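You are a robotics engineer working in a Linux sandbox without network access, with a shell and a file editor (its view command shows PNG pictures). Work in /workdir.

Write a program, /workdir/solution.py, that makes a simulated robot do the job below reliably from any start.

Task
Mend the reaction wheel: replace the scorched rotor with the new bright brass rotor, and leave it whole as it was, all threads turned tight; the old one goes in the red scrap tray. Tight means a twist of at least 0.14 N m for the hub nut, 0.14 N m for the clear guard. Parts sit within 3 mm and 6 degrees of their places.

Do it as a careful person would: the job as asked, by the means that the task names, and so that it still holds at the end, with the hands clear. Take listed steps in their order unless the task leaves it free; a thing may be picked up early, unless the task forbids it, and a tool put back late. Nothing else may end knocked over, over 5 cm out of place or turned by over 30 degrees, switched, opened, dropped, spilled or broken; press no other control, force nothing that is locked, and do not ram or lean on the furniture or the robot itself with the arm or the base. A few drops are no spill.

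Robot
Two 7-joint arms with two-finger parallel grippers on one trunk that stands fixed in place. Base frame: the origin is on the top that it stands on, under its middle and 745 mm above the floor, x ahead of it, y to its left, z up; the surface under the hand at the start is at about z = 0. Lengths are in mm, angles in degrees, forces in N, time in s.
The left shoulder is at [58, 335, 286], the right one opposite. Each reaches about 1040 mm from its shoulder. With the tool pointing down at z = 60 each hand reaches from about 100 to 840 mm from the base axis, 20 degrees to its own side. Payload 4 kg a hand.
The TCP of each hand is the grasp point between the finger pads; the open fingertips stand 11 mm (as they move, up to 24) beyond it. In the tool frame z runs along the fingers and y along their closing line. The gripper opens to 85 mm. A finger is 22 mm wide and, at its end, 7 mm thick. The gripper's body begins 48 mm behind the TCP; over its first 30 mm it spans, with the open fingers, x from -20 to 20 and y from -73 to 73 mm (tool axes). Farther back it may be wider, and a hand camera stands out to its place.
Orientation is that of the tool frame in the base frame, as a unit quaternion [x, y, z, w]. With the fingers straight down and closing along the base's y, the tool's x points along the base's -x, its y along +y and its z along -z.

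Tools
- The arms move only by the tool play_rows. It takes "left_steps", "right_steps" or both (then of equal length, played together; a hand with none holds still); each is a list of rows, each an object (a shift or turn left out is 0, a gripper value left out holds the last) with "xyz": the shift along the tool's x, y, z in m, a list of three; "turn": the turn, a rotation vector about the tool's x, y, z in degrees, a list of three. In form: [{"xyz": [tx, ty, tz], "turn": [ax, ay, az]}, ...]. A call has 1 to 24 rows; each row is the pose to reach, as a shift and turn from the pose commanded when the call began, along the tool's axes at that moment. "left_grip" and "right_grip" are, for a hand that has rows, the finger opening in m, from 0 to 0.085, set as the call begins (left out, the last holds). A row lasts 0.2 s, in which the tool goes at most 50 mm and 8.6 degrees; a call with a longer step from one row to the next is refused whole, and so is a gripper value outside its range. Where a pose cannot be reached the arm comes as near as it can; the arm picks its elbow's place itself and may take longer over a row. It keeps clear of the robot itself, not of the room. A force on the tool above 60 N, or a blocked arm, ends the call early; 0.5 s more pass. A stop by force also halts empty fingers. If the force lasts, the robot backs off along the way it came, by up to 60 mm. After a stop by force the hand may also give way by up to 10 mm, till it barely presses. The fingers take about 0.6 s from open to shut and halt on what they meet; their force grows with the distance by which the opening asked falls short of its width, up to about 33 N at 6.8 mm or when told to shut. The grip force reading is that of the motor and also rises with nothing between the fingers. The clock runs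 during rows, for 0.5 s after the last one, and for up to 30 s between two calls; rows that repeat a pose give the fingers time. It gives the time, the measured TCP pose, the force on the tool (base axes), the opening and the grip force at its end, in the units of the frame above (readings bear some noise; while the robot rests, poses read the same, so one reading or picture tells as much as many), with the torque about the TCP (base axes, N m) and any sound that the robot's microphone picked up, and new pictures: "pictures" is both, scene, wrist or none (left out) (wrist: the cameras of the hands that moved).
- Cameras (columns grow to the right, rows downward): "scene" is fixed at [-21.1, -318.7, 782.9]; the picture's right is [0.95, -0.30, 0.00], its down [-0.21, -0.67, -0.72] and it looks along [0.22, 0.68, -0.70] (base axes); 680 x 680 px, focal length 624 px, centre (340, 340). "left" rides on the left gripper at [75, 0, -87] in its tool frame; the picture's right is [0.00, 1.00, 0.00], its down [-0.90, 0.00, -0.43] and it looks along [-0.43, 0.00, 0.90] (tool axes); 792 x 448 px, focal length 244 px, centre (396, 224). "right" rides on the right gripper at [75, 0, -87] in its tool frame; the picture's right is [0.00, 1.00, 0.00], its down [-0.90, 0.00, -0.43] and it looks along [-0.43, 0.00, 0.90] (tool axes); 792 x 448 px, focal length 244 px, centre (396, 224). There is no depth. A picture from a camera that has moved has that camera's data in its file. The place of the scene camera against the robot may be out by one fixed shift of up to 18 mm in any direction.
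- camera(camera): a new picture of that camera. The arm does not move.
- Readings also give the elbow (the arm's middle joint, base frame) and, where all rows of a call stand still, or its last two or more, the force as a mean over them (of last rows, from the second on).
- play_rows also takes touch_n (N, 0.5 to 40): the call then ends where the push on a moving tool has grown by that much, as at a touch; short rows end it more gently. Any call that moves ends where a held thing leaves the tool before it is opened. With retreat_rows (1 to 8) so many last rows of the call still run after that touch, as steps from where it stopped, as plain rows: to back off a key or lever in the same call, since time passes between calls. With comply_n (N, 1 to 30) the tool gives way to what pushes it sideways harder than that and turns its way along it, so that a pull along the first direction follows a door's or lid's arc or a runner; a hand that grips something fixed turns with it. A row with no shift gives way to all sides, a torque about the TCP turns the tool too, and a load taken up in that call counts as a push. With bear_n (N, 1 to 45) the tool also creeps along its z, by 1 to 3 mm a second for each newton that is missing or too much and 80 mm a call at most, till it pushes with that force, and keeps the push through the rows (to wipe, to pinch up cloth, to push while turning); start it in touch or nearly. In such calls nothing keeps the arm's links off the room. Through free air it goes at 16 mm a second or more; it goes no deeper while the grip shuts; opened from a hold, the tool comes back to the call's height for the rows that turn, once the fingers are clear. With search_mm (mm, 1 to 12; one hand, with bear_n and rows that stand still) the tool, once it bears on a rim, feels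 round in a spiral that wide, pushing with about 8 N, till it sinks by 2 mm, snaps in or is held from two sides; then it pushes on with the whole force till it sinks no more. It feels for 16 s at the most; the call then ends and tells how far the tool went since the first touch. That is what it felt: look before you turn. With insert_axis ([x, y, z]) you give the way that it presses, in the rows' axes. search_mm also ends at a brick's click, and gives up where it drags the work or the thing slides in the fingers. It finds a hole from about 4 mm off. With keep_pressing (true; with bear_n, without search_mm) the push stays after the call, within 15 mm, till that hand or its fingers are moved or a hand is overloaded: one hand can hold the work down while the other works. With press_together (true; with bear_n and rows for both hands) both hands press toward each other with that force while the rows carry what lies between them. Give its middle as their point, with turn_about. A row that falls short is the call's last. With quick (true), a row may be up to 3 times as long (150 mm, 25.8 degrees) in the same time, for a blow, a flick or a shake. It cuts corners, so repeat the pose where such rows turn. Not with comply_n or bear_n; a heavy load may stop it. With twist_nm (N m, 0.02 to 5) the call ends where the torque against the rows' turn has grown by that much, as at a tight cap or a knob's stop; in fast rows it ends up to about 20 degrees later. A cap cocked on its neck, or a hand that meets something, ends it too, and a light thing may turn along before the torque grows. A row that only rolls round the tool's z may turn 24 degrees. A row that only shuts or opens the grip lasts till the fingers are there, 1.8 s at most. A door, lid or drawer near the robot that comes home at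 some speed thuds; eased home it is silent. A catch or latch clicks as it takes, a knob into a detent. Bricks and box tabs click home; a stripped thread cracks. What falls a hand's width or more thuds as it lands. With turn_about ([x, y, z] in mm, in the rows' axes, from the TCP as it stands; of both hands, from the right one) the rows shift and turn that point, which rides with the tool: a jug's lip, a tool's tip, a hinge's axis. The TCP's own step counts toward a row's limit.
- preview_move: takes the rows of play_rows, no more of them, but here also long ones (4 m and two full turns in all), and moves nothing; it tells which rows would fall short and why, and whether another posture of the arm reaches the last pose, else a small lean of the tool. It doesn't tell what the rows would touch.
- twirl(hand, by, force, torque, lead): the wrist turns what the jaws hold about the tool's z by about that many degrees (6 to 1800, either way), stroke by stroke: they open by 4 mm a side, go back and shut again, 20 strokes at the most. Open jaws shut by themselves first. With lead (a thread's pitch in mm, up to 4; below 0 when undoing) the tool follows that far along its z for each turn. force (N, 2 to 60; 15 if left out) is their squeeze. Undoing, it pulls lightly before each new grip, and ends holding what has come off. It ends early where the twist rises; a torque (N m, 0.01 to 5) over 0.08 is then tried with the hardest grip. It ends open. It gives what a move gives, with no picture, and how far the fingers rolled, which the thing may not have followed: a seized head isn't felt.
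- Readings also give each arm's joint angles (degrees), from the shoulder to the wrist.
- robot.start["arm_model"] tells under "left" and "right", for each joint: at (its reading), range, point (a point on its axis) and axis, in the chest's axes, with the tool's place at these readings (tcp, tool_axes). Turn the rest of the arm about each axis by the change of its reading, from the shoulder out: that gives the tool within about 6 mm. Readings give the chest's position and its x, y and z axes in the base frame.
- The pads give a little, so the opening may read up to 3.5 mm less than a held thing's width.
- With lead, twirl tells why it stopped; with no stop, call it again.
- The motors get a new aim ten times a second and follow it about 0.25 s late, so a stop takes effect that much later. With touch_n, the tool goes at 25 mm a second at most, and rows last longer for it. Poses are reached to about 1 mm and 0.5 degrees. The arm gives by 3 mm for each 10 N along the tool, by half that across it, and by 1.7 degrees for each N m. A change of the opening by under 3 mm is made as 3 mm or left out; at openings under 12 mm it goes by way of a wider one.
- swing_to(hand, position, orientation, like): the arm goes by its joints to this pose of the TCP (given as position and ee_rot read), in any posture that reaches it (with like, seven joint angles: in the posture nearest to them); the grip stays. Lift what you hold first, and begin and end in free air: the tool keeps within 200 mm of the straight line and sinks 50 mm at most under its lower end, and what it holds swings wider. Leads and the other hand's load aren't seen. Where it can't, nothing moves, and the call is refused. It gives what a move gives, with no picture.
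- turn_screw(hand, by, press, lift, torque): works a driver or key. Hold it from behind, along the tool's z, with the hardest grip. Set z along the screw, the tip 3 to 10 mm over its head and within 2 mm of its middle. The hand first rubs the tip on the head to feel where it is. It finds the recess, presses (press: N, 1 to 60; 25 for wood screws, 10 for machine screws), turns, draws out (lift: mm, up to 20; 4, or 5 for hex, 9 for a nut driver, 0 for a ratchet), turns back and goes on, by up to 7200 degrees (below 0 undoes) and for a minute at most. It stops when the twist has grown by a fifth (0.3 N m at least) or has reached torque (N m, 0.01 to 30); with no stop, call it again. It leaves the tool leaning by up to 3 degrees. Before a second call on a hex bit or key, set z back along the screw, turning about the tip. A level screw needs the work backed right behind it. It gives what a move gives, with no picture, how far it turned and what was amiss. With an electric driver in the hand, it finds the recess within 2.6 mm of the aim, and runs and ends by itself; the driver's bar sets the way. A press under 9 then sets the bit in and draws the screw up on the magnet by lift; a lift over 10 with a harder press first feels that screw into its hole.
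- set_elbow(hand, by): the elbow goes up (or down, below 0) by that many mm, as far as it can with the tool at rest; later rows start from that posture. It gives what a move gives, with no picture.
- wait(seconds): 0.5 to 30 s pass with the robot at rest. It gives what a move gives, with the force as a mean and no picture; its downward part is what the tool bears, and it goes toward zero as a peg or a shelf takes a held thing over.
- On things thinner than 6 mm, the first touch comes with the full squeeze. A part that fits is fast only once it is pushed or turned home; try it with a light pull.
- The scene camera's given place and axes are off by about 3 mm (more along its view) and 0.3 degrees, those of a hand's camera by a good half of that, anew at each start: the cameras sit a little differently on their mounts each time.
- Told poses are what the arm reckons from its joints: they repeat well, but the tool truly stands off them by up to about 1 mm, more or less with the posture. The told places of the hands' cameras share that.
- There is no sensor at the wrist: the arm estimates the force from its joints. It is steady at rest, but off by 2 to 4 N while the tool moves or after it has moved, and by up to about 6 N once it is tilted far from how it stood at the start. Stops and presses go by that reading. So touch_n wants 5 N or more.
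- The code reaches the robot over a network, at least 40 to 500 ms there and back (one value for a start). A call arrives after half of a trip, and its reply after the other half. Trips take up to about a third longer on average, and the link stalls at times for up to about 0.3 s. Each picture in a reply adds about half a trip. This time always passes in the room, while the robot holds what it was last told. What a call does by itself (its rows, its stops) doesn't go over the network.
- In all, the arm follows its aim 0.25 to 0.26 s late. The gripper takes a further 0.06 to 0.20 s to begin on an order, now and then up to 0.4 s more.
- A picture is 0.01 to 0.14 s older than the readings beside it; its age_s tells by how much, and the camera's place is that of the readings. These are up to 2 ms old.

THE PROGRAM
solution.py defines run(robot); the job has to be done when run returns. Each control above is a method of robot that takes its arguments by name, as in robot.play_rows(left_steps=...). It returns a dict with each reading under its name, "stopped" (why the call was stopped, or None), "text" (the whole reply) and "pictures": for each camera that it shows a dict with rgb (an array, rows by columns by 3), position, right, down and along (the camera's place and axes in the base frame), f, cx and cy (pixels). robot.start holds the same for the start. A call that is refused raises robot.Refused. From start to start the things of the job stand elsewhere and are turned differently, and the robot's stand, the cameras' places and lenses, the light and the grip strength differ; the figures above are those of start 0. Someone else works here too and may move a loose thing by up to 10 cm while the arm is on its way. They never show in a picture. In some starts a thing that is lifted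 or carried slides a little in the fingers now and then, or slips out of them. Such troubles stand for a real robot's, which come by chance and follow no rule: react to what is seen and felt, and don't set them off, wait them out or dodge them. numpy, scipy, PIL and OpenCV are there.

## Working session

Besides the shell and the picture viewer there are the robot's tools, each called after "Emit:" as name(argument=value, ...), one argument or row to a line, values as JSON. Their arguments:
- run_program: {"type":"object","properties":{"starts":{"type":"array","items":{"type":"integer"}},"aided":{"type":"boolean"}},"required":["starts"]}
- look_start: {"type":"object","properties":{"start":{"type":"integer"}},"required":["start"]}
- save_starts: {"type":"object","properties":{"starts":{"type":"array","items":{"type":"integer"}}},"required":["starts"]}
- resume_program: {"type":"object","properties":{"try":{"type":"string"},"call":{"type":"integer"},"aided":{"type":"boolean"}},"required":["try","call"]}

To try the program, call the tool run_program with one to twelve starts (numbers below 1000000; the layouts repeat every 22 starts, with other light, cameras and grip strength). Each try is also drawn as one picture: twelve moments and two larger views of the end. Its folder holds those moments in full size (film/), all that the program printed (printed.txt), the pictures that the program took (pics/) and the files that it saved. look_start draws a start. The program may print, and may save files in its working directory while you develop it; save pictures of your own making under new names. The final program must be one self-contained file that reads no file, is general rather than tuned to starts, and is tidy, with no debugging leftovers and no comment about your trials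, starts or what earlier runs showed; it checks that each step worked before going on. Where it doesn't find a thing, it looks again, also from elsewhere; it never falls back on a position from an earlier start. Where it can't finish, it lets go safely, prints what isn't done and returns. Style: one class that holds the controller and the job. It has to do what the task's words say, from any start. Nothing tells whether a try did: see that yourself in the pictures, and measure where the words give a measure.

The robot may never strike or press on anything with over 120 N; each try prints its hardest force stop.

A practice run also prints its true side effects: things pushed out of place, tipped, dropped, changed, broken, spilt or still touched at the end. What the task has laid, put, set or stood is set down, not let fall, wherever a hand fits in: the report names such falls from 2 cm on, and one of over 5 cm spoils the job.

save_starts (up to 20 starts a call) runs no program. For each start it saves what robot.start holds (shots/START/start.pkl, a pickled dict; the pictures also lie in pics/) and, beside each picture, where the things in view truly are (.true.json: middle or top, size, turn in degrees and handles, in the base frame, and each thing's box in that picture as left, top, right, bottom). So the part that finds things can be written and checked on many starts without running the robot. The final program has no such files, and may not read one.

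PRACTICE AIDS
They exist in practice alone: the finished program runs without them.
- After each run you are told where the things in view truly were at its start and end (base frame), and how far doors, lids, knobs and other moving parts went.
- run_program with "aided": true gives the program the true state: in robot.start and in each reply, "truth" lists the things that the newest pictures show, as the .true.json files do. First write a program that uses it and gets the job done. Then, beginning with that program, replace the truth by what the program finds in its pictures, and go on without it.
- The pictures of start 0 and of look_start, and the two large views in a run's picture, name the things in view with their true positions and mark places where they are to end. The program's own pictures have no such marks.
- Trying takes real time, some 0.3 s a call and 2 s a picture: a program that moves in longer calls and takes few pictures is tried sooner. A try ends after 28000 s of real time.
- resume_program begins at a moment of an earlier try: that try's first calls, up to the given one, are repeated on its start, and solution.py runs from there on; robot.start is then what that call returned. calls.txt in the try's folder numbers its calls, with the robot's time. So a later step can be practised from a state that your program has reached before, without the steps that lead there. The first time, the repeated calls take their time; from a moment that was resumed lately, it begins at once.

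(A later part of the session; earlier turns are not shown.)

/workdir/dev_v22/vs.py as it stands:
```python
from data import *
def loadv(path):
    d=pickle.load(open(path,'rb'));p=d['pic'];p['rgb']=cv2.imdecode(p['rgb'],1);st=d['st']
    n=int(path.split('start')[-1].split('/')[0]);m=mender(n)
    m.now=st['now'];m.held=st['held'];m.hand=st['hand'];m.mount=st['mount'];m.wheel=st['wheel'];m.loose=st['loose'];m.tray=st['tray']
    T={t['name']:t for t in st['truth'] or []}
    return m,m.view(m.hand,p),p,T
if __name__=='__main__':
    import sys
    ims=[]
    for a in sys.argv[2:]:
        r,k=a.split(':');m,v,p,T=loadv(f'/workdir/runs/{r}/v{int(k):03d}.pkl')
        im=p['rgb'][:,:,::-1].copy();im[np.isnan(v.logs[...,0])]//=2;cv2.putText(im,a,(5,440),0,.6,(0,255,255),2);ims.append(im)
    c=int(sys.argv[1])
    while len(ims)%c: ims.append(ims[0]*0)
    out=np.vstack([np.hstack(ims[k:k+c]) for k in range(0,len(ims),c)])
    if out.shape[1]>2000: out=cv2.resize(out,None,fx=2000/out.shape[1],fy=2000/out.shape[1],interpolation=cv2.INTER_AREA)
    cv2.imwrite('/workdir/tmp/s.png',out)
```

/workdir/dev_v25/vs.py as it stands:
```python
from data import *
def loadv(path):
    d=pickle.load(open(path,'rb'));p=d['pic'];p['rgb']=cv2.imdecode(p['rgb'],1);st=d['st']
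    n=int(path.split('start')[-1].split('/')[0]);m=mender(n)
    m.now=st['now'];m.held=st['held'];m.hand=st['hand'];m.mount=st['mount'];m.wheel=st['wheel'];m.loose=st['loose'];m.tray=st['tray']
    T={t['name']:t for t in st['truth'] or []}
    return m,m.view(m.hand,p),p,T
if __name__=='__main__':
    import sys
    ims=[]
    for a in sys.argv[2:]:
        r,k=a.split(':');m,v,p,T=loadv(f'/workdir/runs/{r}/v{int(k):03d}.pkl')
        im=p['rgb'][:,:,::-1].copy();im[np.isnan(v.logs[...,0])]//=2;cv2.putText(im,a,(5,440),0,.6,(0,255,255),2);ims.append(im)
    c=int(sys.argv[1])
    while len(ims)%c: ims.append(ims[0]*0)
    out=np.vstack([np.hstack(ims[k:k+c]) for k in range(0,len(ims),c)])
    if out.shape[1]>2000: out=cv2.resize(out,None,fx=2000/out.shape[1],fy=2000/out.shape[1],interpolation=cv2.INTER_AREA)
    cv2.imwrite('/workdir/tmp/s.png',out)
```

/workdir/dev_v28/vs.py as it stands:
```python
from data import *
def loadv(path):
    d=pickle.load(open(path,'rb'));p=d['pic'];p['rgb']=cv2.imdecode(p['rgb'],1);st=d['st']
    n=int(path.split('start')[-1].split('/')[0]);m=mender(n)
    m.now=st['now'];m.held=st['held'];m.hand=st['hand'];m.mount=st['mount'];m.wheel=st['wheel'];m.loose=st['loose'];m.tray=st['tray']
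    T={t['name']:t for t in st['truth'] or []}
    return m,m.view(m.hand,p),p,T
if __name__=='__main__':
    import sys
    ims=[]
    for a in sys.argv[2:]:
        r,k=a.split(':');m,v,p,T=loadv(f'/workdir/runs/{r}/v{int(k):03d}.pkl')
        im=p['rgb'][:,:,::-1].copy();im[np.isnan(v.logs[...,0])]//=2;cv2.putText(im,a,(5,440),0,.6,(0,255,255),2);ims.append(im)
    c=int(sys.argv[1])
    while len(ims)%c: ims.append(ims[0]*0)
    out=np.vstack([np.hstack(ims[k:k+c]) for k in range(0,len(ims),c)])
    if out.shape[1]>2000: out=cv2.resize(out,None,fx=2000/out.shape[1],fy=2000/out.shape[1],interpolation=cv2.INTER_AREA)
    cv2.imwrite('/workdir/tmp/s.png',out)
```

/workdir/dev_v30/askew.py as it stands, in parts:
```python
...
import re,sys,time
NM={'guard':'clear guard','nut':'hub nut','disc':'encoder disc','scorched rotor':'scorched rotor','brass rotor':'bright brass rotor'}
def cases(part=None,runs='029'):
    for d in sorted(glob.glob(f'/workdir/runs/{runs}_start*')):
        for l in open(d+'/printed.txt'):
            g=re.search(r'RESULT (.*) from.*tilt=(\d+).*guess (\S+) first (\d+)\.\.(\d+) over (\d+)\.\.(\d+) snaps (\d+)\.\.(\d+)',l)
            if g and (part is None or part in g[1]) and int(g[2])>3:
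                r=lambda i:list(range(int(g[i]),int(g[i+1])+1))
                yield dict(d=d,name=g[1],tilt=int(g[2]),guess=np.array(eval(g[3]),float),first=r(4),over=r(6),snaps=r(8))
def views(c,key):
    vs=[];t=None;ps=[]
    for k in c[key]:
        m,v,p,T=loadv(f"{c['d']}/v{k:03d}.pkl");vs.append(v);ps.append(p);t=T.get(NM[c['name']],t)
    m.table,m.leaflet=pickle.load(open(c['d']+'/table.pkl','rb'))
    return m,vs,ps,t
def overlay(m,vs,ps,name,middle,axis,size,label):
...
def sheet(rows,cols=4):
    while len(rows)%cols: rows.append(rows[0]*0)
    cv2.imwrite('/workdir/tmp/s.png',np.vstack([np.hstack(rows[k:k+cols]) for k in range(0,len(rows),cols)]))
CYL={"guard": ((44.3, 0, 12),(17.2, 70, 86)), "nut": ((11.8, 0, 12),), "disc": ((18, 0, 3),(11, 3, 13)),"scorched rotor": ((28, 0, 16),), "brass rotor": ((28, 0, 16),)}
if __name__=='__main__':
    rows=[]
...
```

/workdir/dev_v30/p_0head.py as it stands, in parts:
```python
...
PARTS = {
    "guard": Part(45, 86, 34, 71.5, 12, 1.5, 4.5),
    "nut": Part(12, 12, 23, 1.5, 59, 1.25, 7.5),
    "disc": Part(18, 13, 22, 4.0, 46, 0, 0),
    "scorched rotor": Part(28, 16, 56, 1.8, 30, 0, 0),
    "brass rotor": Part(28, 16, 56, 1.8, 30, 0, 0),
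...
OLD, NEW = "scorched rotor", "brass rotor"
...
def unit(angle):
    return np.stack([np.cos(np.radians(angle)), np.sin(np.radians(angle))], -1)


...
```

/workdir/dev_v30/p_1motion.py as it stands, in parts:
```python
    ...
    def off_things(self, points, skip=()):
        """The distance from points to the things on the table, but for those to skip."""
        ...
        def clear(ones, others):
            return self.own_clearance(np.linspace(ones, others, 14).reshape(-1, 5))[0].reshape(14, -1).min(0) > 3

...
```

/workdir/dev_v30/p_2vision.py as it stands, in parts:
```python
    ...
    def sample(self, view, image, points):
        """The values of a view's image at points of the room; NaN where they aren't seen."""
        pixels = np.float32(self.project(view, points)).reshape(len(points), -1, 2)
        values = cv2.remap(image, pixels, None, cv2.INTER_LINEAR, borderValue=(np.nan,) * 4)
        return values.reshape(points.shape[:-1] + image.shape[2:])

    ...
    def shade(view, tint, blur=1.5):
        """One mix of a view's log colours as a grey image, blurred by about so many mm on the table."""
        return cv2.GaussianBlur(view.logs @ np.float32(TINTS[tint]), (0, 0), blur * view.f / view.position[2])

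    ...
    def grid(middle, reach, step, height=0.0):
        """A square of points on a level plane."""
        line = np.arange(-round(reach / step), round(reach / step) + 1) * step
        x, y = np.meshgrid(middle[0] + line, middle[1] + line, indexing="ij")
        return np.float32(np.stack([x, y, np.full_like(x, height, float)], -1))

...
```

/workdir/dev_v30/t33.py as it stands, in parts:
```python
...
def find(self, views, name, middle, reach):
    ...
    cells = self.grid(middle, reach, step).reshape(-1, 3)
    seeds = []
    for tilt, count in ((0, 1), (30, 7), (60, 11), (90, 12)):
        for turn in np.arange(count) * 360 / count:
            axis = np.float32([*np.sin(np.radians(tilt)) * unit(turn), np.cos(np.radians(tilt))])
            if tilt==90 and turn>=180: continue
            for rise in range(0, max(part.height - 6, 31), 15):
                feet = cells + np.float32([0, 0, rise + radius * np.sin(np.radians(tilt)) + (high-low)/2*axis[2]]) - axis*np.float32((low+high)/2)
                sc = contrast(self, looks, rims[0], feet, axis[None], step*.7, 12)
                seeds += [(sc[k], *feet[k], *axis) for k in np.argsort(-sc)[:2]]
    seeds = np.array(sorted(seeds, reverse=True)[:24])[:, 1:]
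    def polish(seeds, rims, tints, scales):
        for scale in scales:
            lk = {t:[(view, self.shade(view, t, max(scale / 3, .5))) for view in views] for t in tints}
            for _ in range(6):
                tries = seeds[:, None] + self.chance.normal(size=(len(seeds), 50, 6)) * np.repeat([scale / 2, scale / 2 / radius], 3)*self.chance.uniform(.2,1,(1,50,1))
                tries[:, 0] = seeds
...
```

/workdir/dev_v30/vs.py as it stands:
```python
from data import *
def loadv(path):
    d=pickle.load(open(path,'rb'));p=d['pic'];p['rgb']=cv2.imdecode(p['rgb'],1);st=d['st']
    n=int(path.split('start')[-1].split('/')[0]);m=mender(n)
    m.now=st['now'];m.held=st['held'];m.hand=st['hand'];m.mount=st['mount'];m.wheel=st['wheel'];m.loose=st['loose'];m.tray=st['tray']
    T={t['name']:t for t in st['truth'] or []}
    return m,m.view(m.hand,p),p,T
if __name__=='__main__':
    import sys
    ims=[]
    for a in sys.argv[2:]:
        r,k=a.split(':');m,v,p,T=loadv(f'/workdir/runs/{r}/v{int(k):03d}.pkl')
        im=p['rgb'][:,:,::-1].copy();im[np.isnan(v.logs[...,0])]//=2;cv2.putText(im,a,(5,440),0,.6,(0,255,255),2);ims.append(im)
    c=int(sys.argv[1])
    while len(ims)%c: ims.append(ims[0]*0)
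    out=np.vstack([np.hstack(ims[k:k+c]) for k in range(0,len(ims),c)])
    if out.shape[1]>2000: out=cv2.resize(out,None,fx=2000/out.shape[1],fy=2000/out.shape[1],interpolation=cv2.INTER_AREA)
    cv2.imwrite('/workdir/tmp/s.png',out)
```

View /workdir/tmp/s.png

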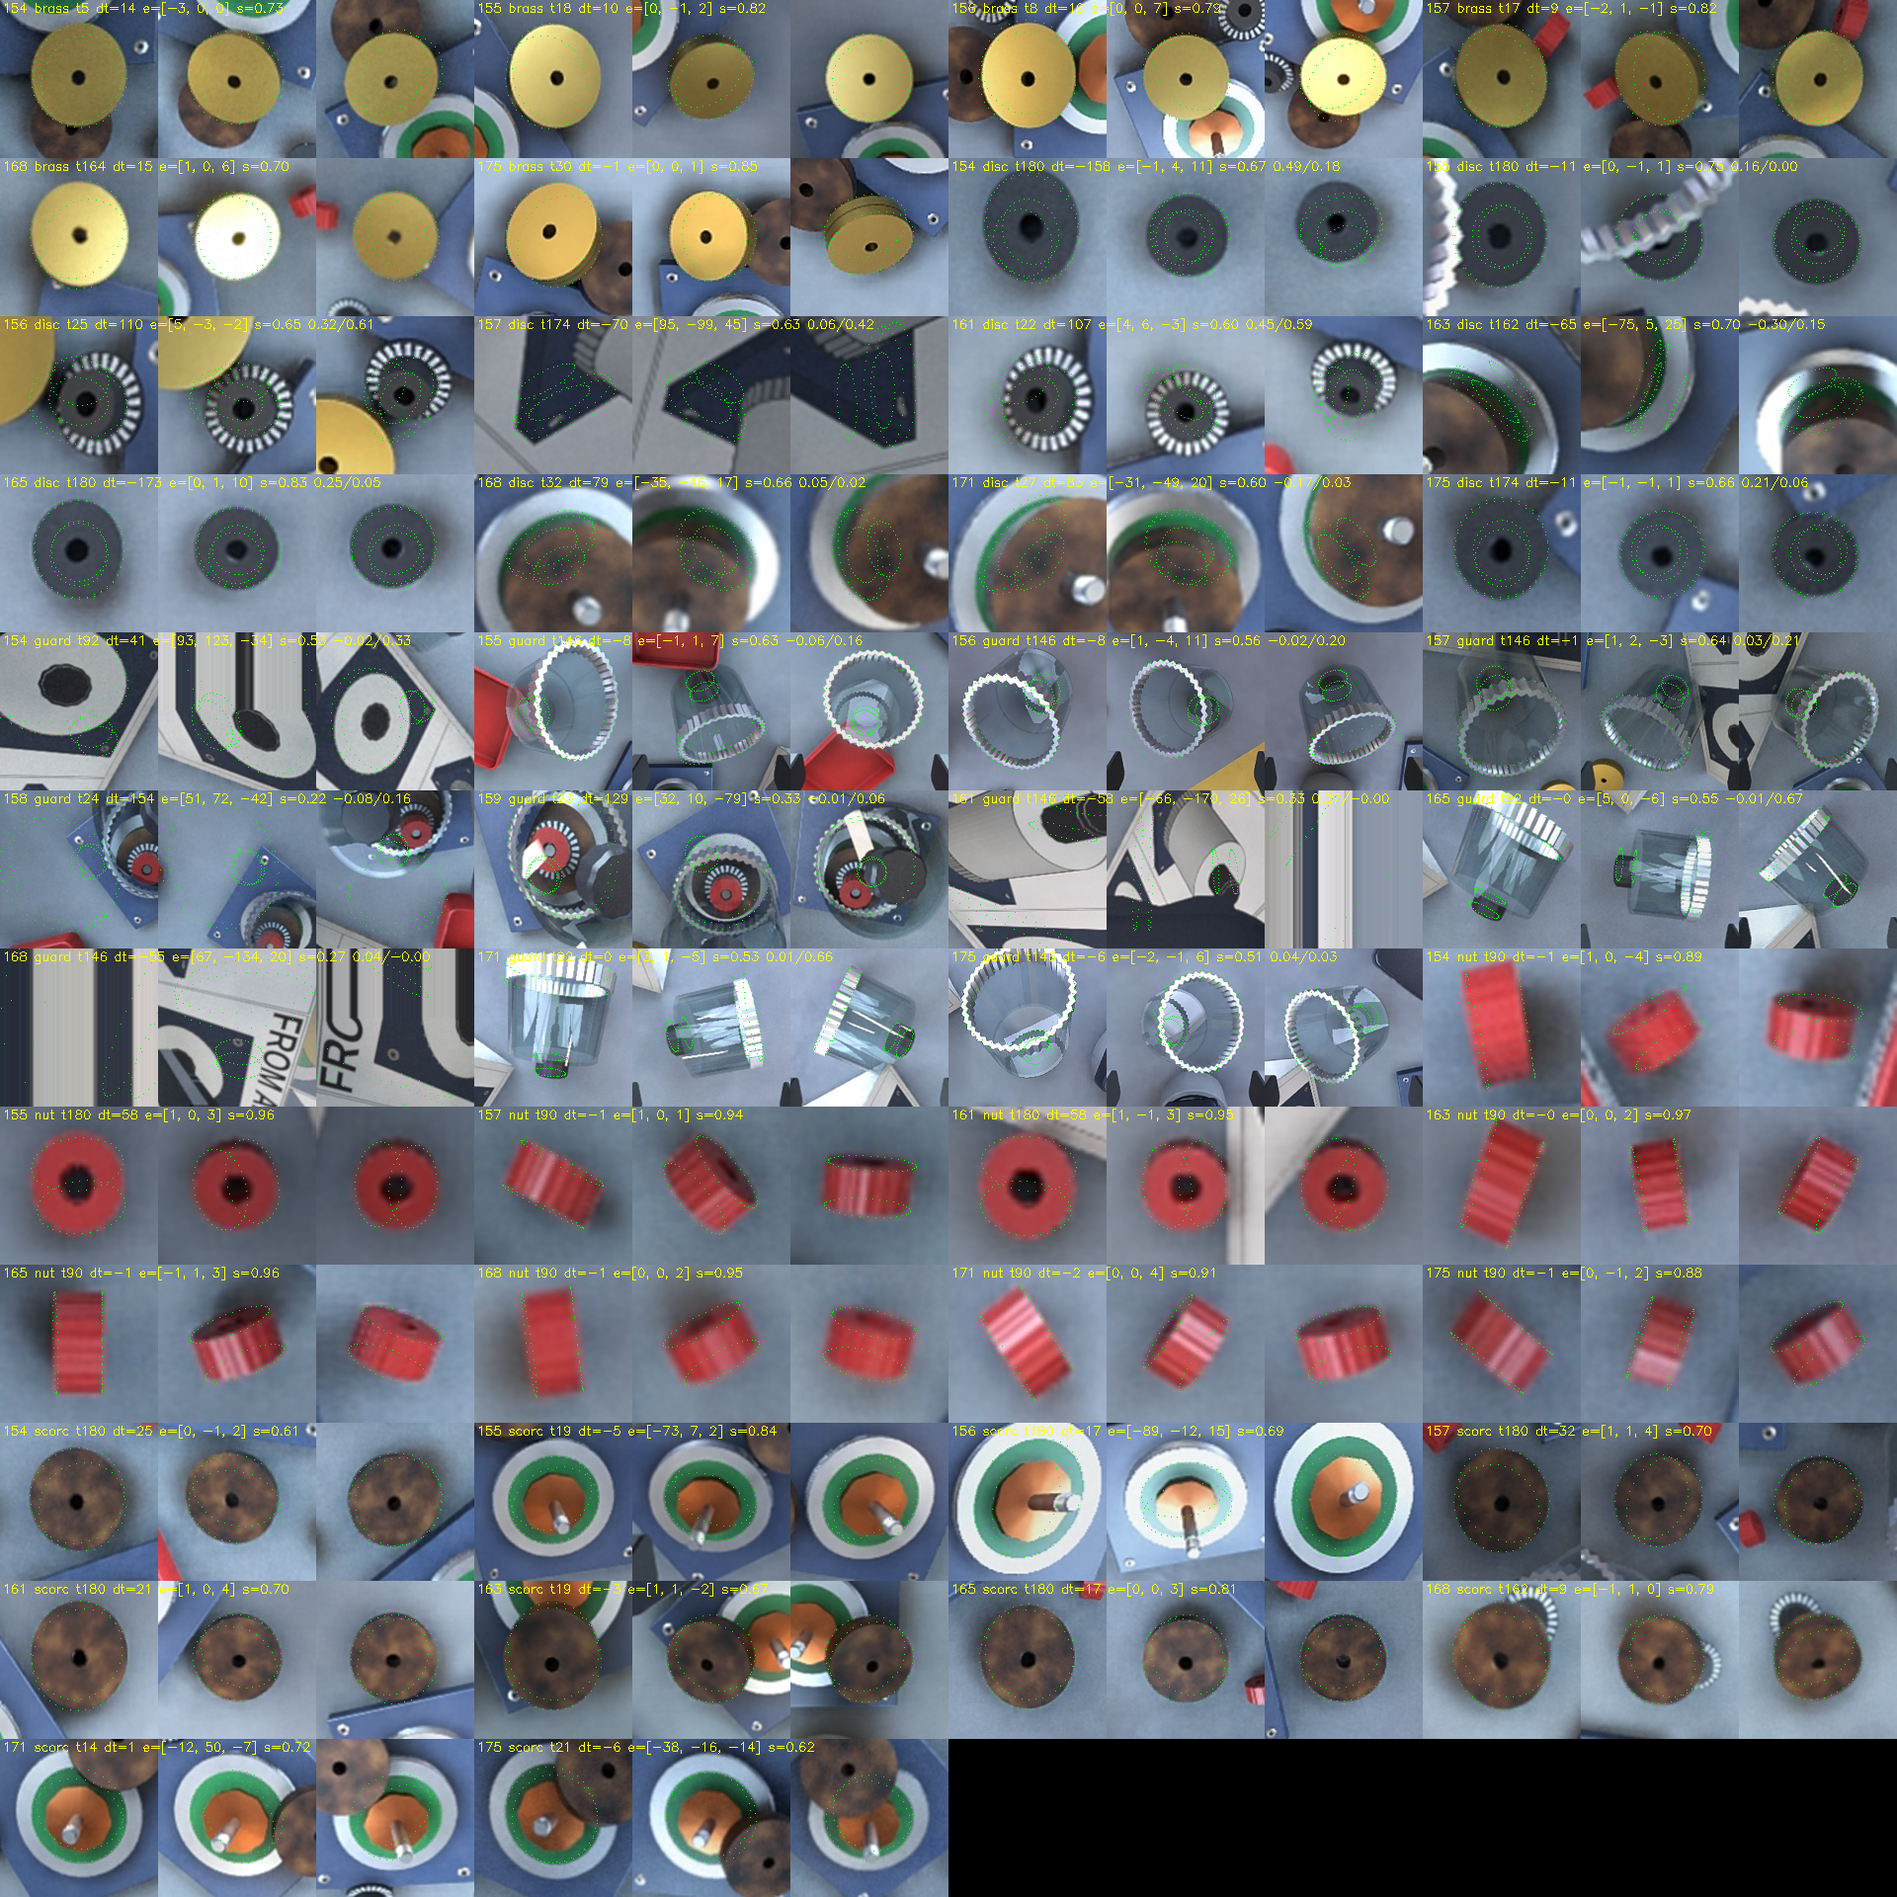

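```bash
cd /workdir/dev
cat > t34.py <<'E'
from askew import *
from collections import namedtuple
Look = namedtuple("Look", "tint radius low high side")
def bores(h): return (Look("black", 4, h, h, 1), Look("black", 4, -h, -h, -1))
LOOKS = {"guard": (Look("light", 44.5, -43, -31, 0), Look("black", 17, 27, 43, 0)),
         "nut": (Look("red", 11.8, -6, 6, 0), *bores(6)),
         "disc": (Look("black", 11, -3.5, 6.5, 1), Look("black", 18, -6.5, -3.5, -1), *bores(6.5)),
         "scorched rotor": (Look("dark", 28, -8, 8, 0), *bores(8)),
         "brass rotor": (Look("yellow", 28, -8, 8, 0), *bores(8))}
G=float(os.environ.get('G',.3))
def likeness(self, views, name, lies, depth, count=16):
    middles, axes = np.float32(lies[:, :3]), np.float32(lies[:, 3:])
    around, scores = np.float32(unit(np.arange(count) * 360 / count)), 0
    for view in views:
        sight = np.float32(view.position) - middles
        along = (sight * axes).sum(-1, keepdims=True)
        side = sight - along * axes
        off = np.linalg.norm(side, axis=-1, keepdims=True) + 1e-3
        spokes = around[:, :1] * (side / off)[:, None] + around[:, 1:] * np.cross(axes, side / off)[:, None]
        for look in LOOKS[name]:
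            key=(id(view),look.tint,depth)
            if key not in C: C[key]=self.shade(view, look.tint, max(depth / 2.5, .5))
            image = C[key]
            level, half = (look.low + look.high) / 2, (look.high - look.low) / 2
            ends = np.where((off * around[:, 0] > look.radius) == (along > level), -1, 1).astype(np.float32)
            values = []
            for out in (-min(depth, 2 if look.tint == "light" else look.radius), depth):
                heights = level + ends * (max(half + out, 0) if half else 0)
                values.append(self.sample(view, image, middles[:, None] + heights[..., None] * axes[:, None] + (look.radius + out) * spokes))
            d = np.nan_to_num(values[0] - values[1])
            s = (d / (abs(d) + G)).mean(-1)
            scores = scores + s * (np.clip(look.side * along / off * 2, 0, 1)[:, 0] if look.side else 1)
    return scores / len(views)/2
C={}
def find(self, views, name, middle, reach):
    C.clear()
    part = PARTS[name]
    step = min(part.radius / 3, 7)
    cells = self.grid(middle, reach, step).reshape(-1, 3)
    seeds = []
    for tilt in range(0, 181 if name in ("guard","disc") else 91, 30):
        sine, cosine = np.sin(np.radians(tilt)), np.cos(np.radians(tilt))
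        rest = max(look.radius * sine - z * cosine for look in LOOKS[name] for z in (look.low, look.high))
        for turn in np.arange(0, 360, 360 / round(1 + 11 * sine)):
            for rise in (0, 10, 20):
                c = cells + [0, 0, rest + rise]
                if rise: c = c[np.linalg.norm(c[:,:2]-self.wheel[:2],axis=1)<110]
                c = c[self.off_things(c, (name,)) > 0]
                if not len(c): continue
                lies = np.c_[c, np.tile([*sine * unit(turn), cosine], (len(c), 1))]
                sc = likeness(self, views, name, lies, step*.7, 8)
                seeds += [(sc[k], *lies[k]) for k in np.argsort(-sc)[:2]]
    seeds = np.array(sorted(seeds, reverse=True)[:24])[:, 1:]
    for scale in (step, step*.6, 2.5, 1.7):
        for _ in range(6):
            tries = seeds[:, None] + self.chance.normal(size=(len(seeds), 50, 6)) * np.repeat([scale / 2, scale / 2 / part.radius], 3)*np.linspace(0,1,50)[:,None]
            tries[..., 3:] /= np.linalg.norm(tries[..., 3:], axis=-1, keepdims=True)
            flat = tries.reshape(-1, 6)
            sc = (likeness(self, views, name, flat, max(scale*.7,1.2))*(self.off_things(flat[:,:3], (name,)) > 0)).reshape(len(seeds), -1)
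            seeds, best = tries[np.arange(len(seeds)), sc.argmax(1)], sc.max(1)
    s=seeds[best.argmax()]
    return best.max(), s[:3], s[3:]
def one(c):
    m,vs,ps,t=views(c,KEY);name=c['name'];t0=time.process_time()
    if t is None: return None
    T=np.array(t['centre']);g=c['guess'] if KEY=='first' else T[:2]+[9,-7]
    if len(vs)<2: return None
    far=abs(T[:2]-g).max()>140
    score,mid,axis=find(m,vs,name,g,140);tilt=np.degrees(np.arccos(axis[2]))
    dt=tilt-c['tilt'] if len(CYL[name])>1 else min(tilt,180-tilt)-min(c['tilt'],180-c['tilt'])
    lab=f"{c['d'][-3:]} {name[:5]} t{c['tilt']} dt={dt:.0f} e={np.round(mid-T).astype(int).tolist()} s={score:.2f} {'FAR' if far else ''}"
    return lab+f' c{time.process_time()-t0:.0f}',overlay(m,vs,ps,name,mid,axis,PARTS[name].radius*1.9,lab)
KEY=os.environ.get('K','snaps')
if __name__=='__main__':
    from multiprocessing import Pool
    with Pool(2) as P: R=[r for r in P.map(one,sorted(cases(sys.argv[1] if len(sys.argv)>1 else None),key=lambda c:c['name'])) if r]
    L=[l for l,_ in R]
    for k in range(0,len(L),2): print(' | '.join(f'{x:55}' for x in L[k:k+2]))
    sheet([im for _,im in R])
E
time python3 t34.py | head -30; time K=first python3 t34.py | head -30
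```

```text
154 brass t5 dt=-2 e=[-2, -1, -3] s=0.55  c1            | 155 brass t18 dt=-1 e=[0, 0, 0] s=0.72  c1             
156 brass t8 dt=-3 e=[1, 0, 2] s=0.70  c1               | 157 brass t17 dt=-1 e=[-1, 1, -2] s=0.70  c1           
168 brass t164 dt=-3 e=[1, 0, 1] s=0.62  c1             | 175 brass t30 dt=0 e=[1, 0, 2] s=0.73  c1              
154 disc t180 dt=-1 e=[1, 0, -2] s=0.54  c2             | 155 disc t180 dt=-7 e=[1, -1, 4] s=0.56  c2            
156 disc t25 dt=-1 e=[-1, -1, 1] s=0.59  c2             | 157 disc t174 dt=3 e=[1, -1, 0] s=0.54  c2             
161 disc t22 dt=6 e=[2, 0, 1] s=0.72  c2                | 163 disc t162 dt=6 e=[-1, 1, 1] s=0.58  c2             
165 disc t180 dt=-5 e=[0, 0, -1] s=0.68  c2             | 168 disc t32 dt=4 e=[1, 0, 1] s=0.71  c2               
171 disc t27 dt=3 e=[0, 0, 1] s=0.74  c2                | 175 disc t174 dt=-5 e=[-1, 1, 1] s=0.64  c2            
154 guard t92 dt=-0 e=[4, 0, -7] s=0.31  c1             | 155 guard t146 dt=-59 e=[-69, -101, -8] s=0.27  c1     
156 guard t146 dt=-88 e=[-85, 18, 19] s=0.25  c1        | 157 guard t146 dt=-55 e=[37, 98, 0] s=0.24  c1         
158 guard t24 dt=12 e=[-8, -31, 4] s=0.24  c1           | 159 guard t23 dt=27 e=[-43, -11, -6] s=0.21  c1        
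161 guard t146 dt=-58 e=[-42, -77, -4] s=0.26  c1       | 165 guard t92 dt=1 e=[4, 1, -5] s=0.40  c1             
168 guard t146 dt=-34 e=[-16, 119, 3] s=0.27  c1        | 171 guard t92 dt=1 e=[3, 1, -1] s=0.39  c1             
175 guard t146 dt=-33 e=[134, 40, -4] s=0.24  c1        | 154 nut t90 dt=-7 e=[1, -1, -4] s=0.38  c2             
155 nut t180 dt=3 e=[1, 0, 1] s=0.73  c1                | 157 nut t90 dt=-1 e=[1, 0, 0] s=0.41  c2               
161 nut t180 dt=0 e=[1, -1, 1] s=0.72  c1               | 163 nut t90 dt=-2 e=[0, 0, 1] s=0.37  c2               
165 nut t90 dt=-4 e=[-1, 1, 4] s=0.41  c2               | 168 nut t90 dt=-6 e=[0, 0, 2] s=0.39  c2               
171 nut t90 dt=-0 e=[0, 0, 3] s=0.38  c1                | 175 nut t90 dt=-3 e=[0, -1, 1] s=0.33  c2              
154 scorc t180 dt=6 e=[-1, -1, -2] s=0.54  c1           | 155 scorc t19 dt=13 e=[-1, 1, 1] s=0.59  c1            
156 scorc t180 dt=5 e=[-1, -1, 1] s=0.56  c1            | 157 scorc t180 dt=6 e=[1, 0, 0] s=0.64  c1             
161 scorc t180 dt=11 e=[1, 1, 1] s=0.65  c1             | 163 scorc t19 dt=0 e=[-2, -2, 0] s=0.47  c1            
165 scorc t180 dt=3 e=[0, 1, 1] s=0.70  c1              | 168 scorc t162 dt=-2 e=[1, 1, 0] s=0.65  c1            
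171 scorc t14 dt=3 e=[-1, 0, 0] s=0.60  c1              | 175 scorc t21 dt=22 e=[5, 6, 3] s=0.43  c1             
154 brass t5 dt=-3 e=[-1, -1, 1] s=0.65  c1             | 155 brass t18 dt=1 e=[0, 0, 2] s=0.70  c1              
156 brass t8 dt=-6 e=[0, -1, 3] s=0.70  c1              | 157 brass t17 dt=-1 e=[0, -1, 1] s=0.69  c1            
168 brass t164 dt=-1 e=[1, 0, 2] s=0.62  c1             | 175 brass t30 dt=-1 e=[0, 0, 1] s=0.68  c1             
154 disc t180 dt=-8 e=[0, 0, 1] s=0.59  c2              | 155 disc t180 dt=-5 e=[1, 0, 0] s=0.67  c2             
156 disc t25 dt=116 e=[5, -4, 2] s=0.53  c2             | 157 disc t174 dt=4 e=[0, -1, 2] s=0.50  c2             
161 disc t22 dt=-4 e=[2, 1, 1] s=0.73  c2               | 163 disc t162 dt=7 e=[-2, 0, 1] s=0.57  c2             
165 disc t180 dt=-10 e=[-1, 0, 0] s=0.69  c2            | 168 disc t32 dt=5 e=[0, 0, 1] s=0.71  c2               
171 disc t27 dt=4 e=[0, 0, 1] s=0.73  c2                | 175 disc t174 dt=-1 e=[-1, -1, 1] s=0.63  c2           
154 guard t92 dt=-4 e=[56, 93, -3] s=0.26 FAR c1        | 155 guard t146 dt=-45 e=[-111, -80, 0] s=0.28  c1      
156 guard t146 dt=-78 e=[-125, -30, 2] s=0.26  c1       | 157 guard t146 dt=-58 e=[87, 34, -11] s=0.31  c1       
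158 guard t24 dt=56 e=[-141, -55, -21] s=0.23  c1       | 159 guard t23 dt=106 e=[42, 87, -41] s=0.25  c1        
161 guard t146 dt=-46 e=[-152, -24, -3] s=0.29  c1      | 165 guard t92 dt=14 e=[-32, 222, -3] s=0.26 FAR c1     
168 guard t146 dt=-65 e=[12, 100, -18] s=0.27  c1       | 171 guard t92 dt=11 e=[-113, 188, 1] s=0.26 FAR c1     
175 guard t146 dt=-50 e=[85, -8, 0] s=0.29  c1          | 154 nut t90 dt=-24 e=[28, 120, 21] s=0.27 FAR c2       
155 nut t180 dt=1 e=[1, -1, 1] s=0.73  c2               | 157 nut t90 dt=-1 e=[1, -2, 0] s=0.36  c2              
161 nut t180 dt=1 e=[1, 0, 0] s=0.61  c2                | 163 nut t90 dt=-2 e=[1, 0, 0] s=0.38  c2               
165 nut t90 dt=-3 e=[-1, 1, 2] s=0.43  c2               | 168 nut t90 dt=-1 e=[0, 1, 2] s=0.39  c2               
171 nut t90 dt=-2 e=[0, 0, 3] s=0.34  c2                | 175 nut t90 dt=-5 e=[1, -1, 3] s=0.34  c2              
154 scorc t180 dt=13 e=[-1, 0, -1] s=0.58  c1           | 155 scorc t19 dt=16 e=[-1, 2, 3] s=0.59  c1            
156 scorc t180 dt=11 e=[-2, -1, 4] s=0.58  c1           | 157 scorc t180 dt=7 e=[0, 0, 1] s=0.67  c1             
161 scorc t180 dt=13 e=[1, 1, 3] s=0.64  c1             | 163 scorc t19 dt=-10 e=[-2, -4, 1] s=0.51  c1          
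165 scorc t180 dt=3 e=[0, 1, 1] s=0.71  c1              | 168 scorc t162 dt=-6 e=[0, 0, 0] s=0.64  c1            
171 scorc t14 dt=22 e=[-3, 1, 2] s=0.56  c1             | 175 scorc t21 dt=18 e=[7, -1, 1] s=0.46  c1            
real	0m32.228s
user	1m2.235s
sys	0m0.494s

real	0m36.471s
user	1m5.916s
sys	0m0.503s
```

```bash
cd /workdir/dev; python3 - <<'E'
s=open('t34.py').read()
s=s.replace('Look = namedtuple("Look", "tint radius low high side")','Look = namedtuple("Look", "tint radius low high side weight",defaults=[1])')
s=s.replace('Look("light", 44.5, -43, -31, 0), Look("black", 17, 27, 43, 0)','Look("light", 44.5, -43, -31, 0, float(os.environ.get("W",2.5))), Look("black", 17, 27, 43, 0, .5)')
s=s.replace('s = (d / (abs(d) + G)).mean(-1)','s = (d / (abs(d) + G)).mean(-1)*look.weight')
s=s.replace('360 / round(1 + 11 * sine)','360 / round(1 + max(part.radius/2,11) * sine)')
s=s.replace('step*.7, 8)','step*.7, 12)')
open('t34.py','w').write(s)
E
time python3 t34.py guard| head -30; cp ../tmp/s.png ../tmp/a.png; K=first python3 t34.py guard| head -30
```

```text
154 guard t92 dt=-1 e=[4, 0, -8] s=0.46  c1             | 155 guard t146 dt=-1 e=[1, 0, 2] s=0.60  c2            
156 guard t146 dt=-3 e=[-1, -2, 3] s=0.54  c2           | 157 guard t146 dt=-1 e=[0, 1, -4] s=0.59  c2           
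158 guard t24 dt=7 e=[60, 87, 3] s=0.26  c2             | 159 guard t23 dt=72 e=[-20, -11, 4] s=0.30  c2         
161 guard t146 dt=-52 e=[-137, -143, 9] s=0.32  c2      | 165 guard t92 dt=-0 e=[4, 0, -7] s=0.59  c1            
168 guard t146 dt=-3 e=[-1, 0, 2] s=0.57  c2            | 171 guard t92 dt=-0 e=[3, 1, -3] s=0.58  c1            
175 guard t146 dt=-7 e=[0, 1, 5] s=0.52  c2            
154 guard t92 dt=-27 e=[-169, 172, 12] s=0.35 FAR c2    | 155 guard t146 dt=-6 e=[-1, 1, 4] s=0.47  c2           
156 guard t146 dt=-3 e=[2, -5, 5] s=0.63  c2            | 157 guard t146 dt=0 e=[1, -3, -1] s=0.50  c2           
158 guard t24 dt=45 e=[-57, 3, 18] s=0.25  c2           | 159 guard t23 dt=152 e=[34, 52, -14] s=0.26  c2        
161 guard t146 dt=-84 e=[-200, 34, 21] s=0.24  c2       | 165 guard t92 dt=-23 e=[84, 96, 23] s=0.36 FAR c2      
168 guard t146 dt=-6 e=[0, -1, 4] s=0.41  c2            | 171 guard t92 dt=-29 e=[-167, 173, 32] s=0.23 FAR c2   
175 guard t146 dt=-68 e=[154, 45, 5] s=0.40  c2        
real	0m10.737s
user	0m20.379s
sys	0m0.188s
```

View /workdir/tmp/a.png

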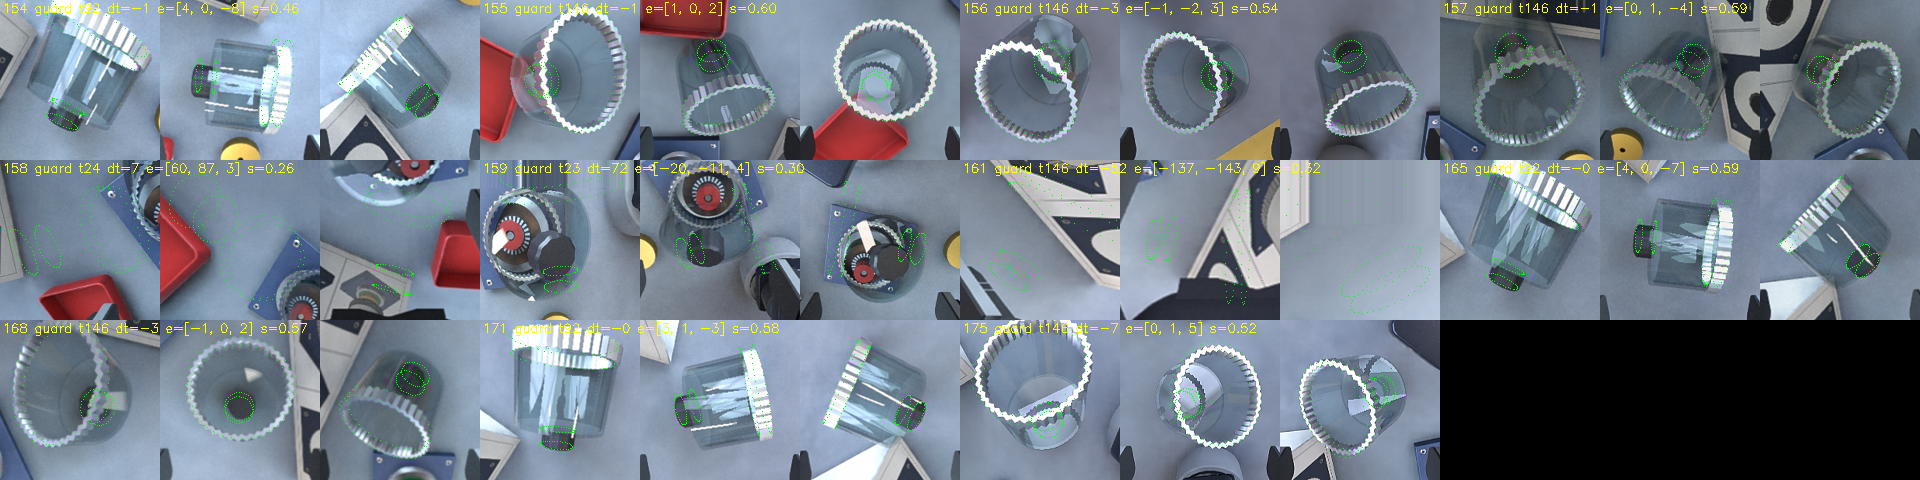

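```bash
cd /workdir/dev; python3 - <<'E'
s=open('t35.py').read()
s=s.replace("s = d.mean(-1) - Q*d.std(-1)/2","s = (d.mean(-1) - Q*d.std(-1)/2)*(1 if name!='guard' else (K1 if look.tint=='light' else K2))")
s=s.replace("G=float(","K1=float(os.environ.get('K1',2.5));K2=float(os.environ.get('K2',.5));G=float(")
s=s.replace("    seeds = []\n","    if not len(cells): return 0,np.zeros(3),np.array([0,0,1.]),0\n    seeds = []\n")
open('t35.py','w').write(s)
E
export Q=0 W=1; I=1 R=21 python3 t35.py guard; cp ../tmp/s.png ../tmp/a.png; echo;  python3 t35.py guard;  echo; K=first R=200 python3 t35.py guard| head -30
```

```text
154 guard t92 dt=2 e=[5, 1, -3] s=0.39  c1 [[82, 35, 67], [22, 5, 20]] | 155 guard t146 dt=-2 e=[1, 0, 3] s=0.60  c1 [[110, 98, 147], [-2, 10, 0]]
156 guard t146 dt=-4 e=[-2, -2, 4] s=0.50  c1 [[117, 89, 74], [0, 15, 2]] | 157 guard t146 dt=-3 e=[2, 2, 0] s=0.52  c1 [[110, 82, 116], [4, 0, 1]]
158 guard t24 dt=5 e=[-12, -25, 8] s=0.24  c1 [[29, 41, 38], [9, 11, 14]] | 159 guard t23 dt=-23 e=[-114, -89, -69] s=0.00  c0 0   
161 guard t146 dt=-10 e=[0, 3, 7] s=0.49  c1 [[109, 105, 83], [1, -3, 0]] | 165 guard t92 dt=1 e=[3, 1, -2] s=0.51  c1 [[86, 88, 65], [22, 18, 27]]
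168 guard t146 dt=-4 e=[0, 0, 2] s=0.54  c1 [[93, 103, 111], [4, 5, 10]] | 171 guard t92 dt=1 e=[4, 2, -1] s=0.54  c1 [[83, 93, 89], [17, 15, 26]]
175 guard t146 dt=-8 e=[-3, -3, 6] s=0.51  c1 [[102, 81, 113], [8, 0, 4]]

154 guard t92 dt=-20 e=[56, 98, 11] s=0.44  c2          | 155 guard t146 dt=-3 e=[1, 1, 3] s=0.60  c3            
156 guard t146 dt=-4 e=[-2, -2, 4] s=0.50  c3           | 157 guard t146 dt=-8 e=[-1, -1, 2] s=0.49  c3          
158 guard t24 dt=8 e=[60, 88, 1] s=0.28  c4             | 159 guard t23 dt=129 e=[60, 41, 2] s=0.26  c4          
161 guard t146 dt=-44 e=[-36, -43, -7] s=0.33  c2       | 165 guard t92 dt=1 e=[3, 1, -2] s=0.51  c2             
168 guard t146 dt=-4 e=[-1, 0, 3] s=0.55  c3            | 171 guard t92 dt=0 e=[4, 1, -2] s=0.54  c2             
175 guard t146 dt=-8 e=[-3, -3, 7] s=0.52  c3          

154 guard t92 dt=-79 e=[-201, 204, 9] s=0.35  c5        | 155 guard t146 dt=19 e=[-1, -15, 1] s=0.37  c6         
156 guard t146 dt=-3 e=[2, -5, 4] s=0.61  c6            | 157 guard t146 dt=-2 e=[1, -3, 0] s=0.48  c5           
158 guard t24 dt=26 e=[-157, -126, -8] s=0.24  c6       | 159 guard t23 dt=35 e=[-28, -6, 4] s=0.31  c6          
161 guard t146 dt=-40 e=[-58, -58, -8] s=0.28  c5       | 165 guard t92 dt=-5 e=[72, 10, 7] s=0.38  c6           
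168 guard t146 dt=-7 e=[-1, -1, 5] s=0.42  c5           | 171 guard t92 dt=6 e=[1, -4, -5] s=0.32  c5            
175 guard t146 dt=-57 e=[152, 51, 12] s=0.38  c6       
```

View /workdir/tmp/a.png

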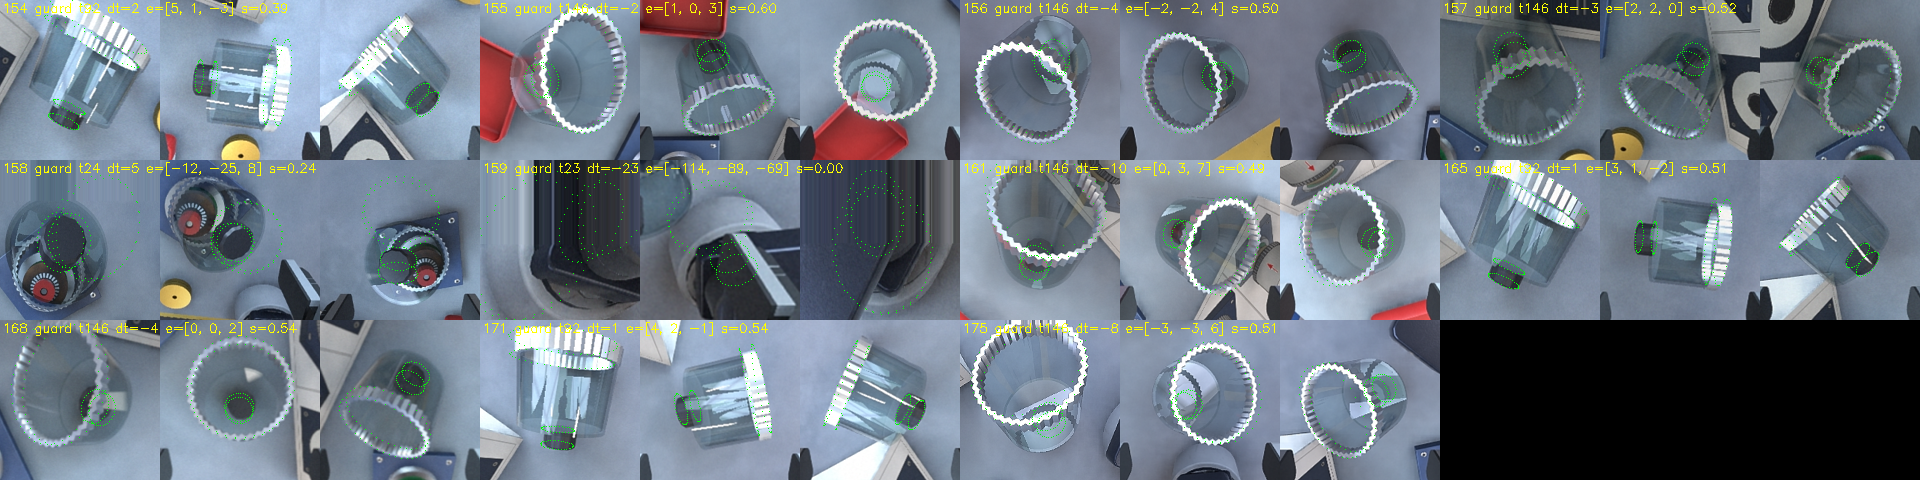

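```bash
cd /workdir/dev; python3 - <<'E'
s=open('t35.py').read()
a=s.index("            s = (d.mean(-1)"); b=s.index("C={}")
s=s[:a]+'''            shown = np.clip(look.side * along / off * 2 + (1 if look.radius == 17 else 0), 0, 1)[:, 0] if look.side else np.ones(len(lies))
            scores.append((d.mean(-1) * shown, shown))
    fits, shown = np.reshape(scores,(len(views),-1,2,len(lies))).mean(0).swapaxes(0,1)
    fits = fits / (shown + 1e-6)
    if parts: return np.r_[fits[:,0],shown[:,0]]
    return np.exp((shown * np.log(np.maximum(fits, EPS))).sum(0) / shown.sum(0))
EPS=float(os.environ.get('EPS',.02))
'''+s[b:]
s=s.replace('Look("black", 17, 27, 43, 0)','Look("black", 17, 27, 43, 1)')
s=s.replace("name=c['name'];t0=","name=c['name'];m.stack=[OLD,'disc','nut'][:{'guard':3,'nut':2,'disc':1}.get(name,0)];t0=")
open('t35.py','w').write(s)
E
export W=1; I=1 R=21 python3 t35.py guard; cp ../tmp/s.png ../tmp/a.png; echo;  python3 t35.py guard;  echo; K=first R=200 python3 t35.py | head -30
```

```text
154 guard t92 dt=0 e=[3, 1, -1] s=0.27  c1 [24, 33, 100, 78] | 155 guard t146 dt=-3 e=[-1, 0, 2] s=0.46  c1 [46, 0, 100, 0]
156 guard t146 dt=-8 e=[1, -4, 10] s=0.40  c1 [40, 0, 100, 0] | 157 guard t146 dt=-3 e=[2, 1, 0] s=0.42  c1 [42, 0, 100, 0]
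158 guard t24 dt=1 e=[0, 2, 0] s=0.38  c1 [34, 42, 100, 100] | 159 guard t23 dt=1 e=[1, 0, -3] s=0.39  c1 [43, 35, 100, 100]
161 guard t146 dt=-12 e=[0, 2, 8] s=0.40  c1 [40, 0, 100, 0] | 165 guard t92 dt=1 e=[3, 1, -2] s=0.36  c1 [31, 43, 100, 74]
168 guard t146 dt=-4 e=[-1, 0, 3] s=0.41  c1 [41, 0, 100, 0] | 171 guard t92 dt=2 e=[1, -1, 3] s=0.38  c1 [32, 47, 100, 72]
175 guard t146 dt=-8 e=[0, 0, 4] s=0.42  c1 [42, 0, 100, 0]

154 guard t92 dt=0 e=[3, 1, -2] s=0.27  c2              | 155 guard t146 dt=-9 e=[1, 1, 8] s=0.44  c3            
156 guard t146 dt=-8 e=[1, -4, 10] s=0.40  c3           | 157 guard t146 dt=-3 e=[2, 1, 0] s=0.42  c3            
158 guard t24 dt=1 e=[0, 2, 0] s=0.38  c4               | 159 guard t23 dt=1 e=[0, 0, -3] s=0.39  c4             
161 guard t146 dt=-4 e=[6, 5, 4] s=0.34  c2             | 165 guard t92 dt=1 e=[3, 1, -2] s=0.36  c2             
168 guard t146 dt=-4 e=[-1, 0, 3] s=0.41  c3            | 171 guard t92 dt=1 e=[4, 2, 0] s=0.37  c2              
175 guard t146 dt=-8 e=[1, 0, 4] s=0.41  c3            

154 brass t5 dt=-2 e=[-1, -1, 2] s=0.64  c2             | 155 brass t18 dt=1 e=[0, 0, 2] s=0.69  c2              
156 brass t8 dt=-3 e=[0, -1, 2] s=0.67  c2              | 157 brass t17 dt=-1 e=[0, -1, 1] s=0.67  c2            
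168 brass t164 dt=-1 e=[1, 0, 2] s=0.60  c2             | 175 brass t30 dt=-1 e=[0, 0, 1] s=0.68  c2             
154 disc t180 dt=-8 e=[-1, 0, 1] s=0.57  c3             | 155 disc t180 dt=-8 e=[0, 0, 1] s=0.67  c3             
156 disc t25 dt=18 e=[-3, 0, 3] s=0.56  c4              | 157 disc t174 dt=-0 e=[0, -1, 1] s=0.44  c4            
161 disc t22 dt=1 e=[2, 0, 0] s=0.72  c4                | 163 disc t162 dt=-0 e=[-1, -1, 2] s=0.52  c4           
165 disc t180 dt=-10 e=[-1, 1, 1] s=0.67  c4            | 168 disc t32 dt=6 e=[0, 0, 1] s=0.71  c4               
171 disc t27 dt=11 e=[-1, 0, 1] s=0.73  c4              | 175 disc t174 dt=-4 e=[-1, 1, 0] s=0.62  c4            
154 guard t92 dt=20 e=[-216, 217, -13] s=0.23  c6       | 155 guard t146 dt=-5 e=[0, 1, 3] s=0.38  c6            
156 guard t146 dt=-5 e=[2, -3, 5] s=0.51  c6            | 157 guard t146 dt=-2 e=[2, -2, 1] s=0.36  c5           
158 guard t24 dt=2 e=[-1, 2, -6] s=0.32  c6             | 159 guard t23 dt=-4 e=[12, 10, -5] s=0.27  c7          
161 guard t146 dt=-82 e=[-150, -40, 14] s=0.18  c6      | 165 guard t92 dt=-4 e=[36, 29, 6] s=0.25  c6           
168 guard t146 dt=-9 e=[-2, 0, 8] s=0.33  c6            | 171 guard t92 dt=5 e=[3, -2, -2] s=0.24  c6            
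175 guard t146 dt=-56 e=[67, -42, 11] s=0.23  c6        | 154 nut t90 dt=-31 e=[30, 27, 3] s=0.32  c4            
155 nut t180 dt=3 e=[1, -1, 1] s=0.73  c4               | 157 nut t90 dt=-3 e=[2, -2, 0] s=0.48  c4              
161 nut t180 dt=2 e=[1, 0, 0] s=0.60  c4                | 163 nut t90 dt=-2 e=[1, 0, 1] s=0.65  c5               
165 nut t90 dt=-3 e=[-1, 1, 2] s=0.57  c4               | 168 nut t90 dt=-6 e=[0, 1, 2] s=0.50  c4               
171 nut t90 dt=-2 e=[0, 0, 3] s=0.44  c4                | 175 nut t90 dt=-2 e=[1, -2, 2] s=0.52  c4              
154 scorc t180 dt=0 e=[-1, -1, -1] s=0.55  c2           | 155 scorc t19 dt=16 e=[0, 2, 4] s=0.54  c2             
156 scorc t180 dt=13 e=[-2, -1, 5] s=0.54  c2           | 157 scorc t180 dt=3 e=[1, 0, 1] s=0.65  c2             
161 scorc t180 dt=7 e=[1, 1, 3] s=0.62  c2              | 163 scorc t19 dt=-3 e=[1, -1, 0] s=0.48  c2            
165 scorc t180 dt=2 e=[0, 1, 2] s=0.70  c2              | 168 scorc t162 dt=-6 e=[0, 0, 0] s=0.63  c2            
171 scorc t14 dt=25 e=[-4, 2, 1] s=0.48  c2             | 175 scorc t21 dt=7 e=[-1, 1, 2] s=0.50  c2             
```

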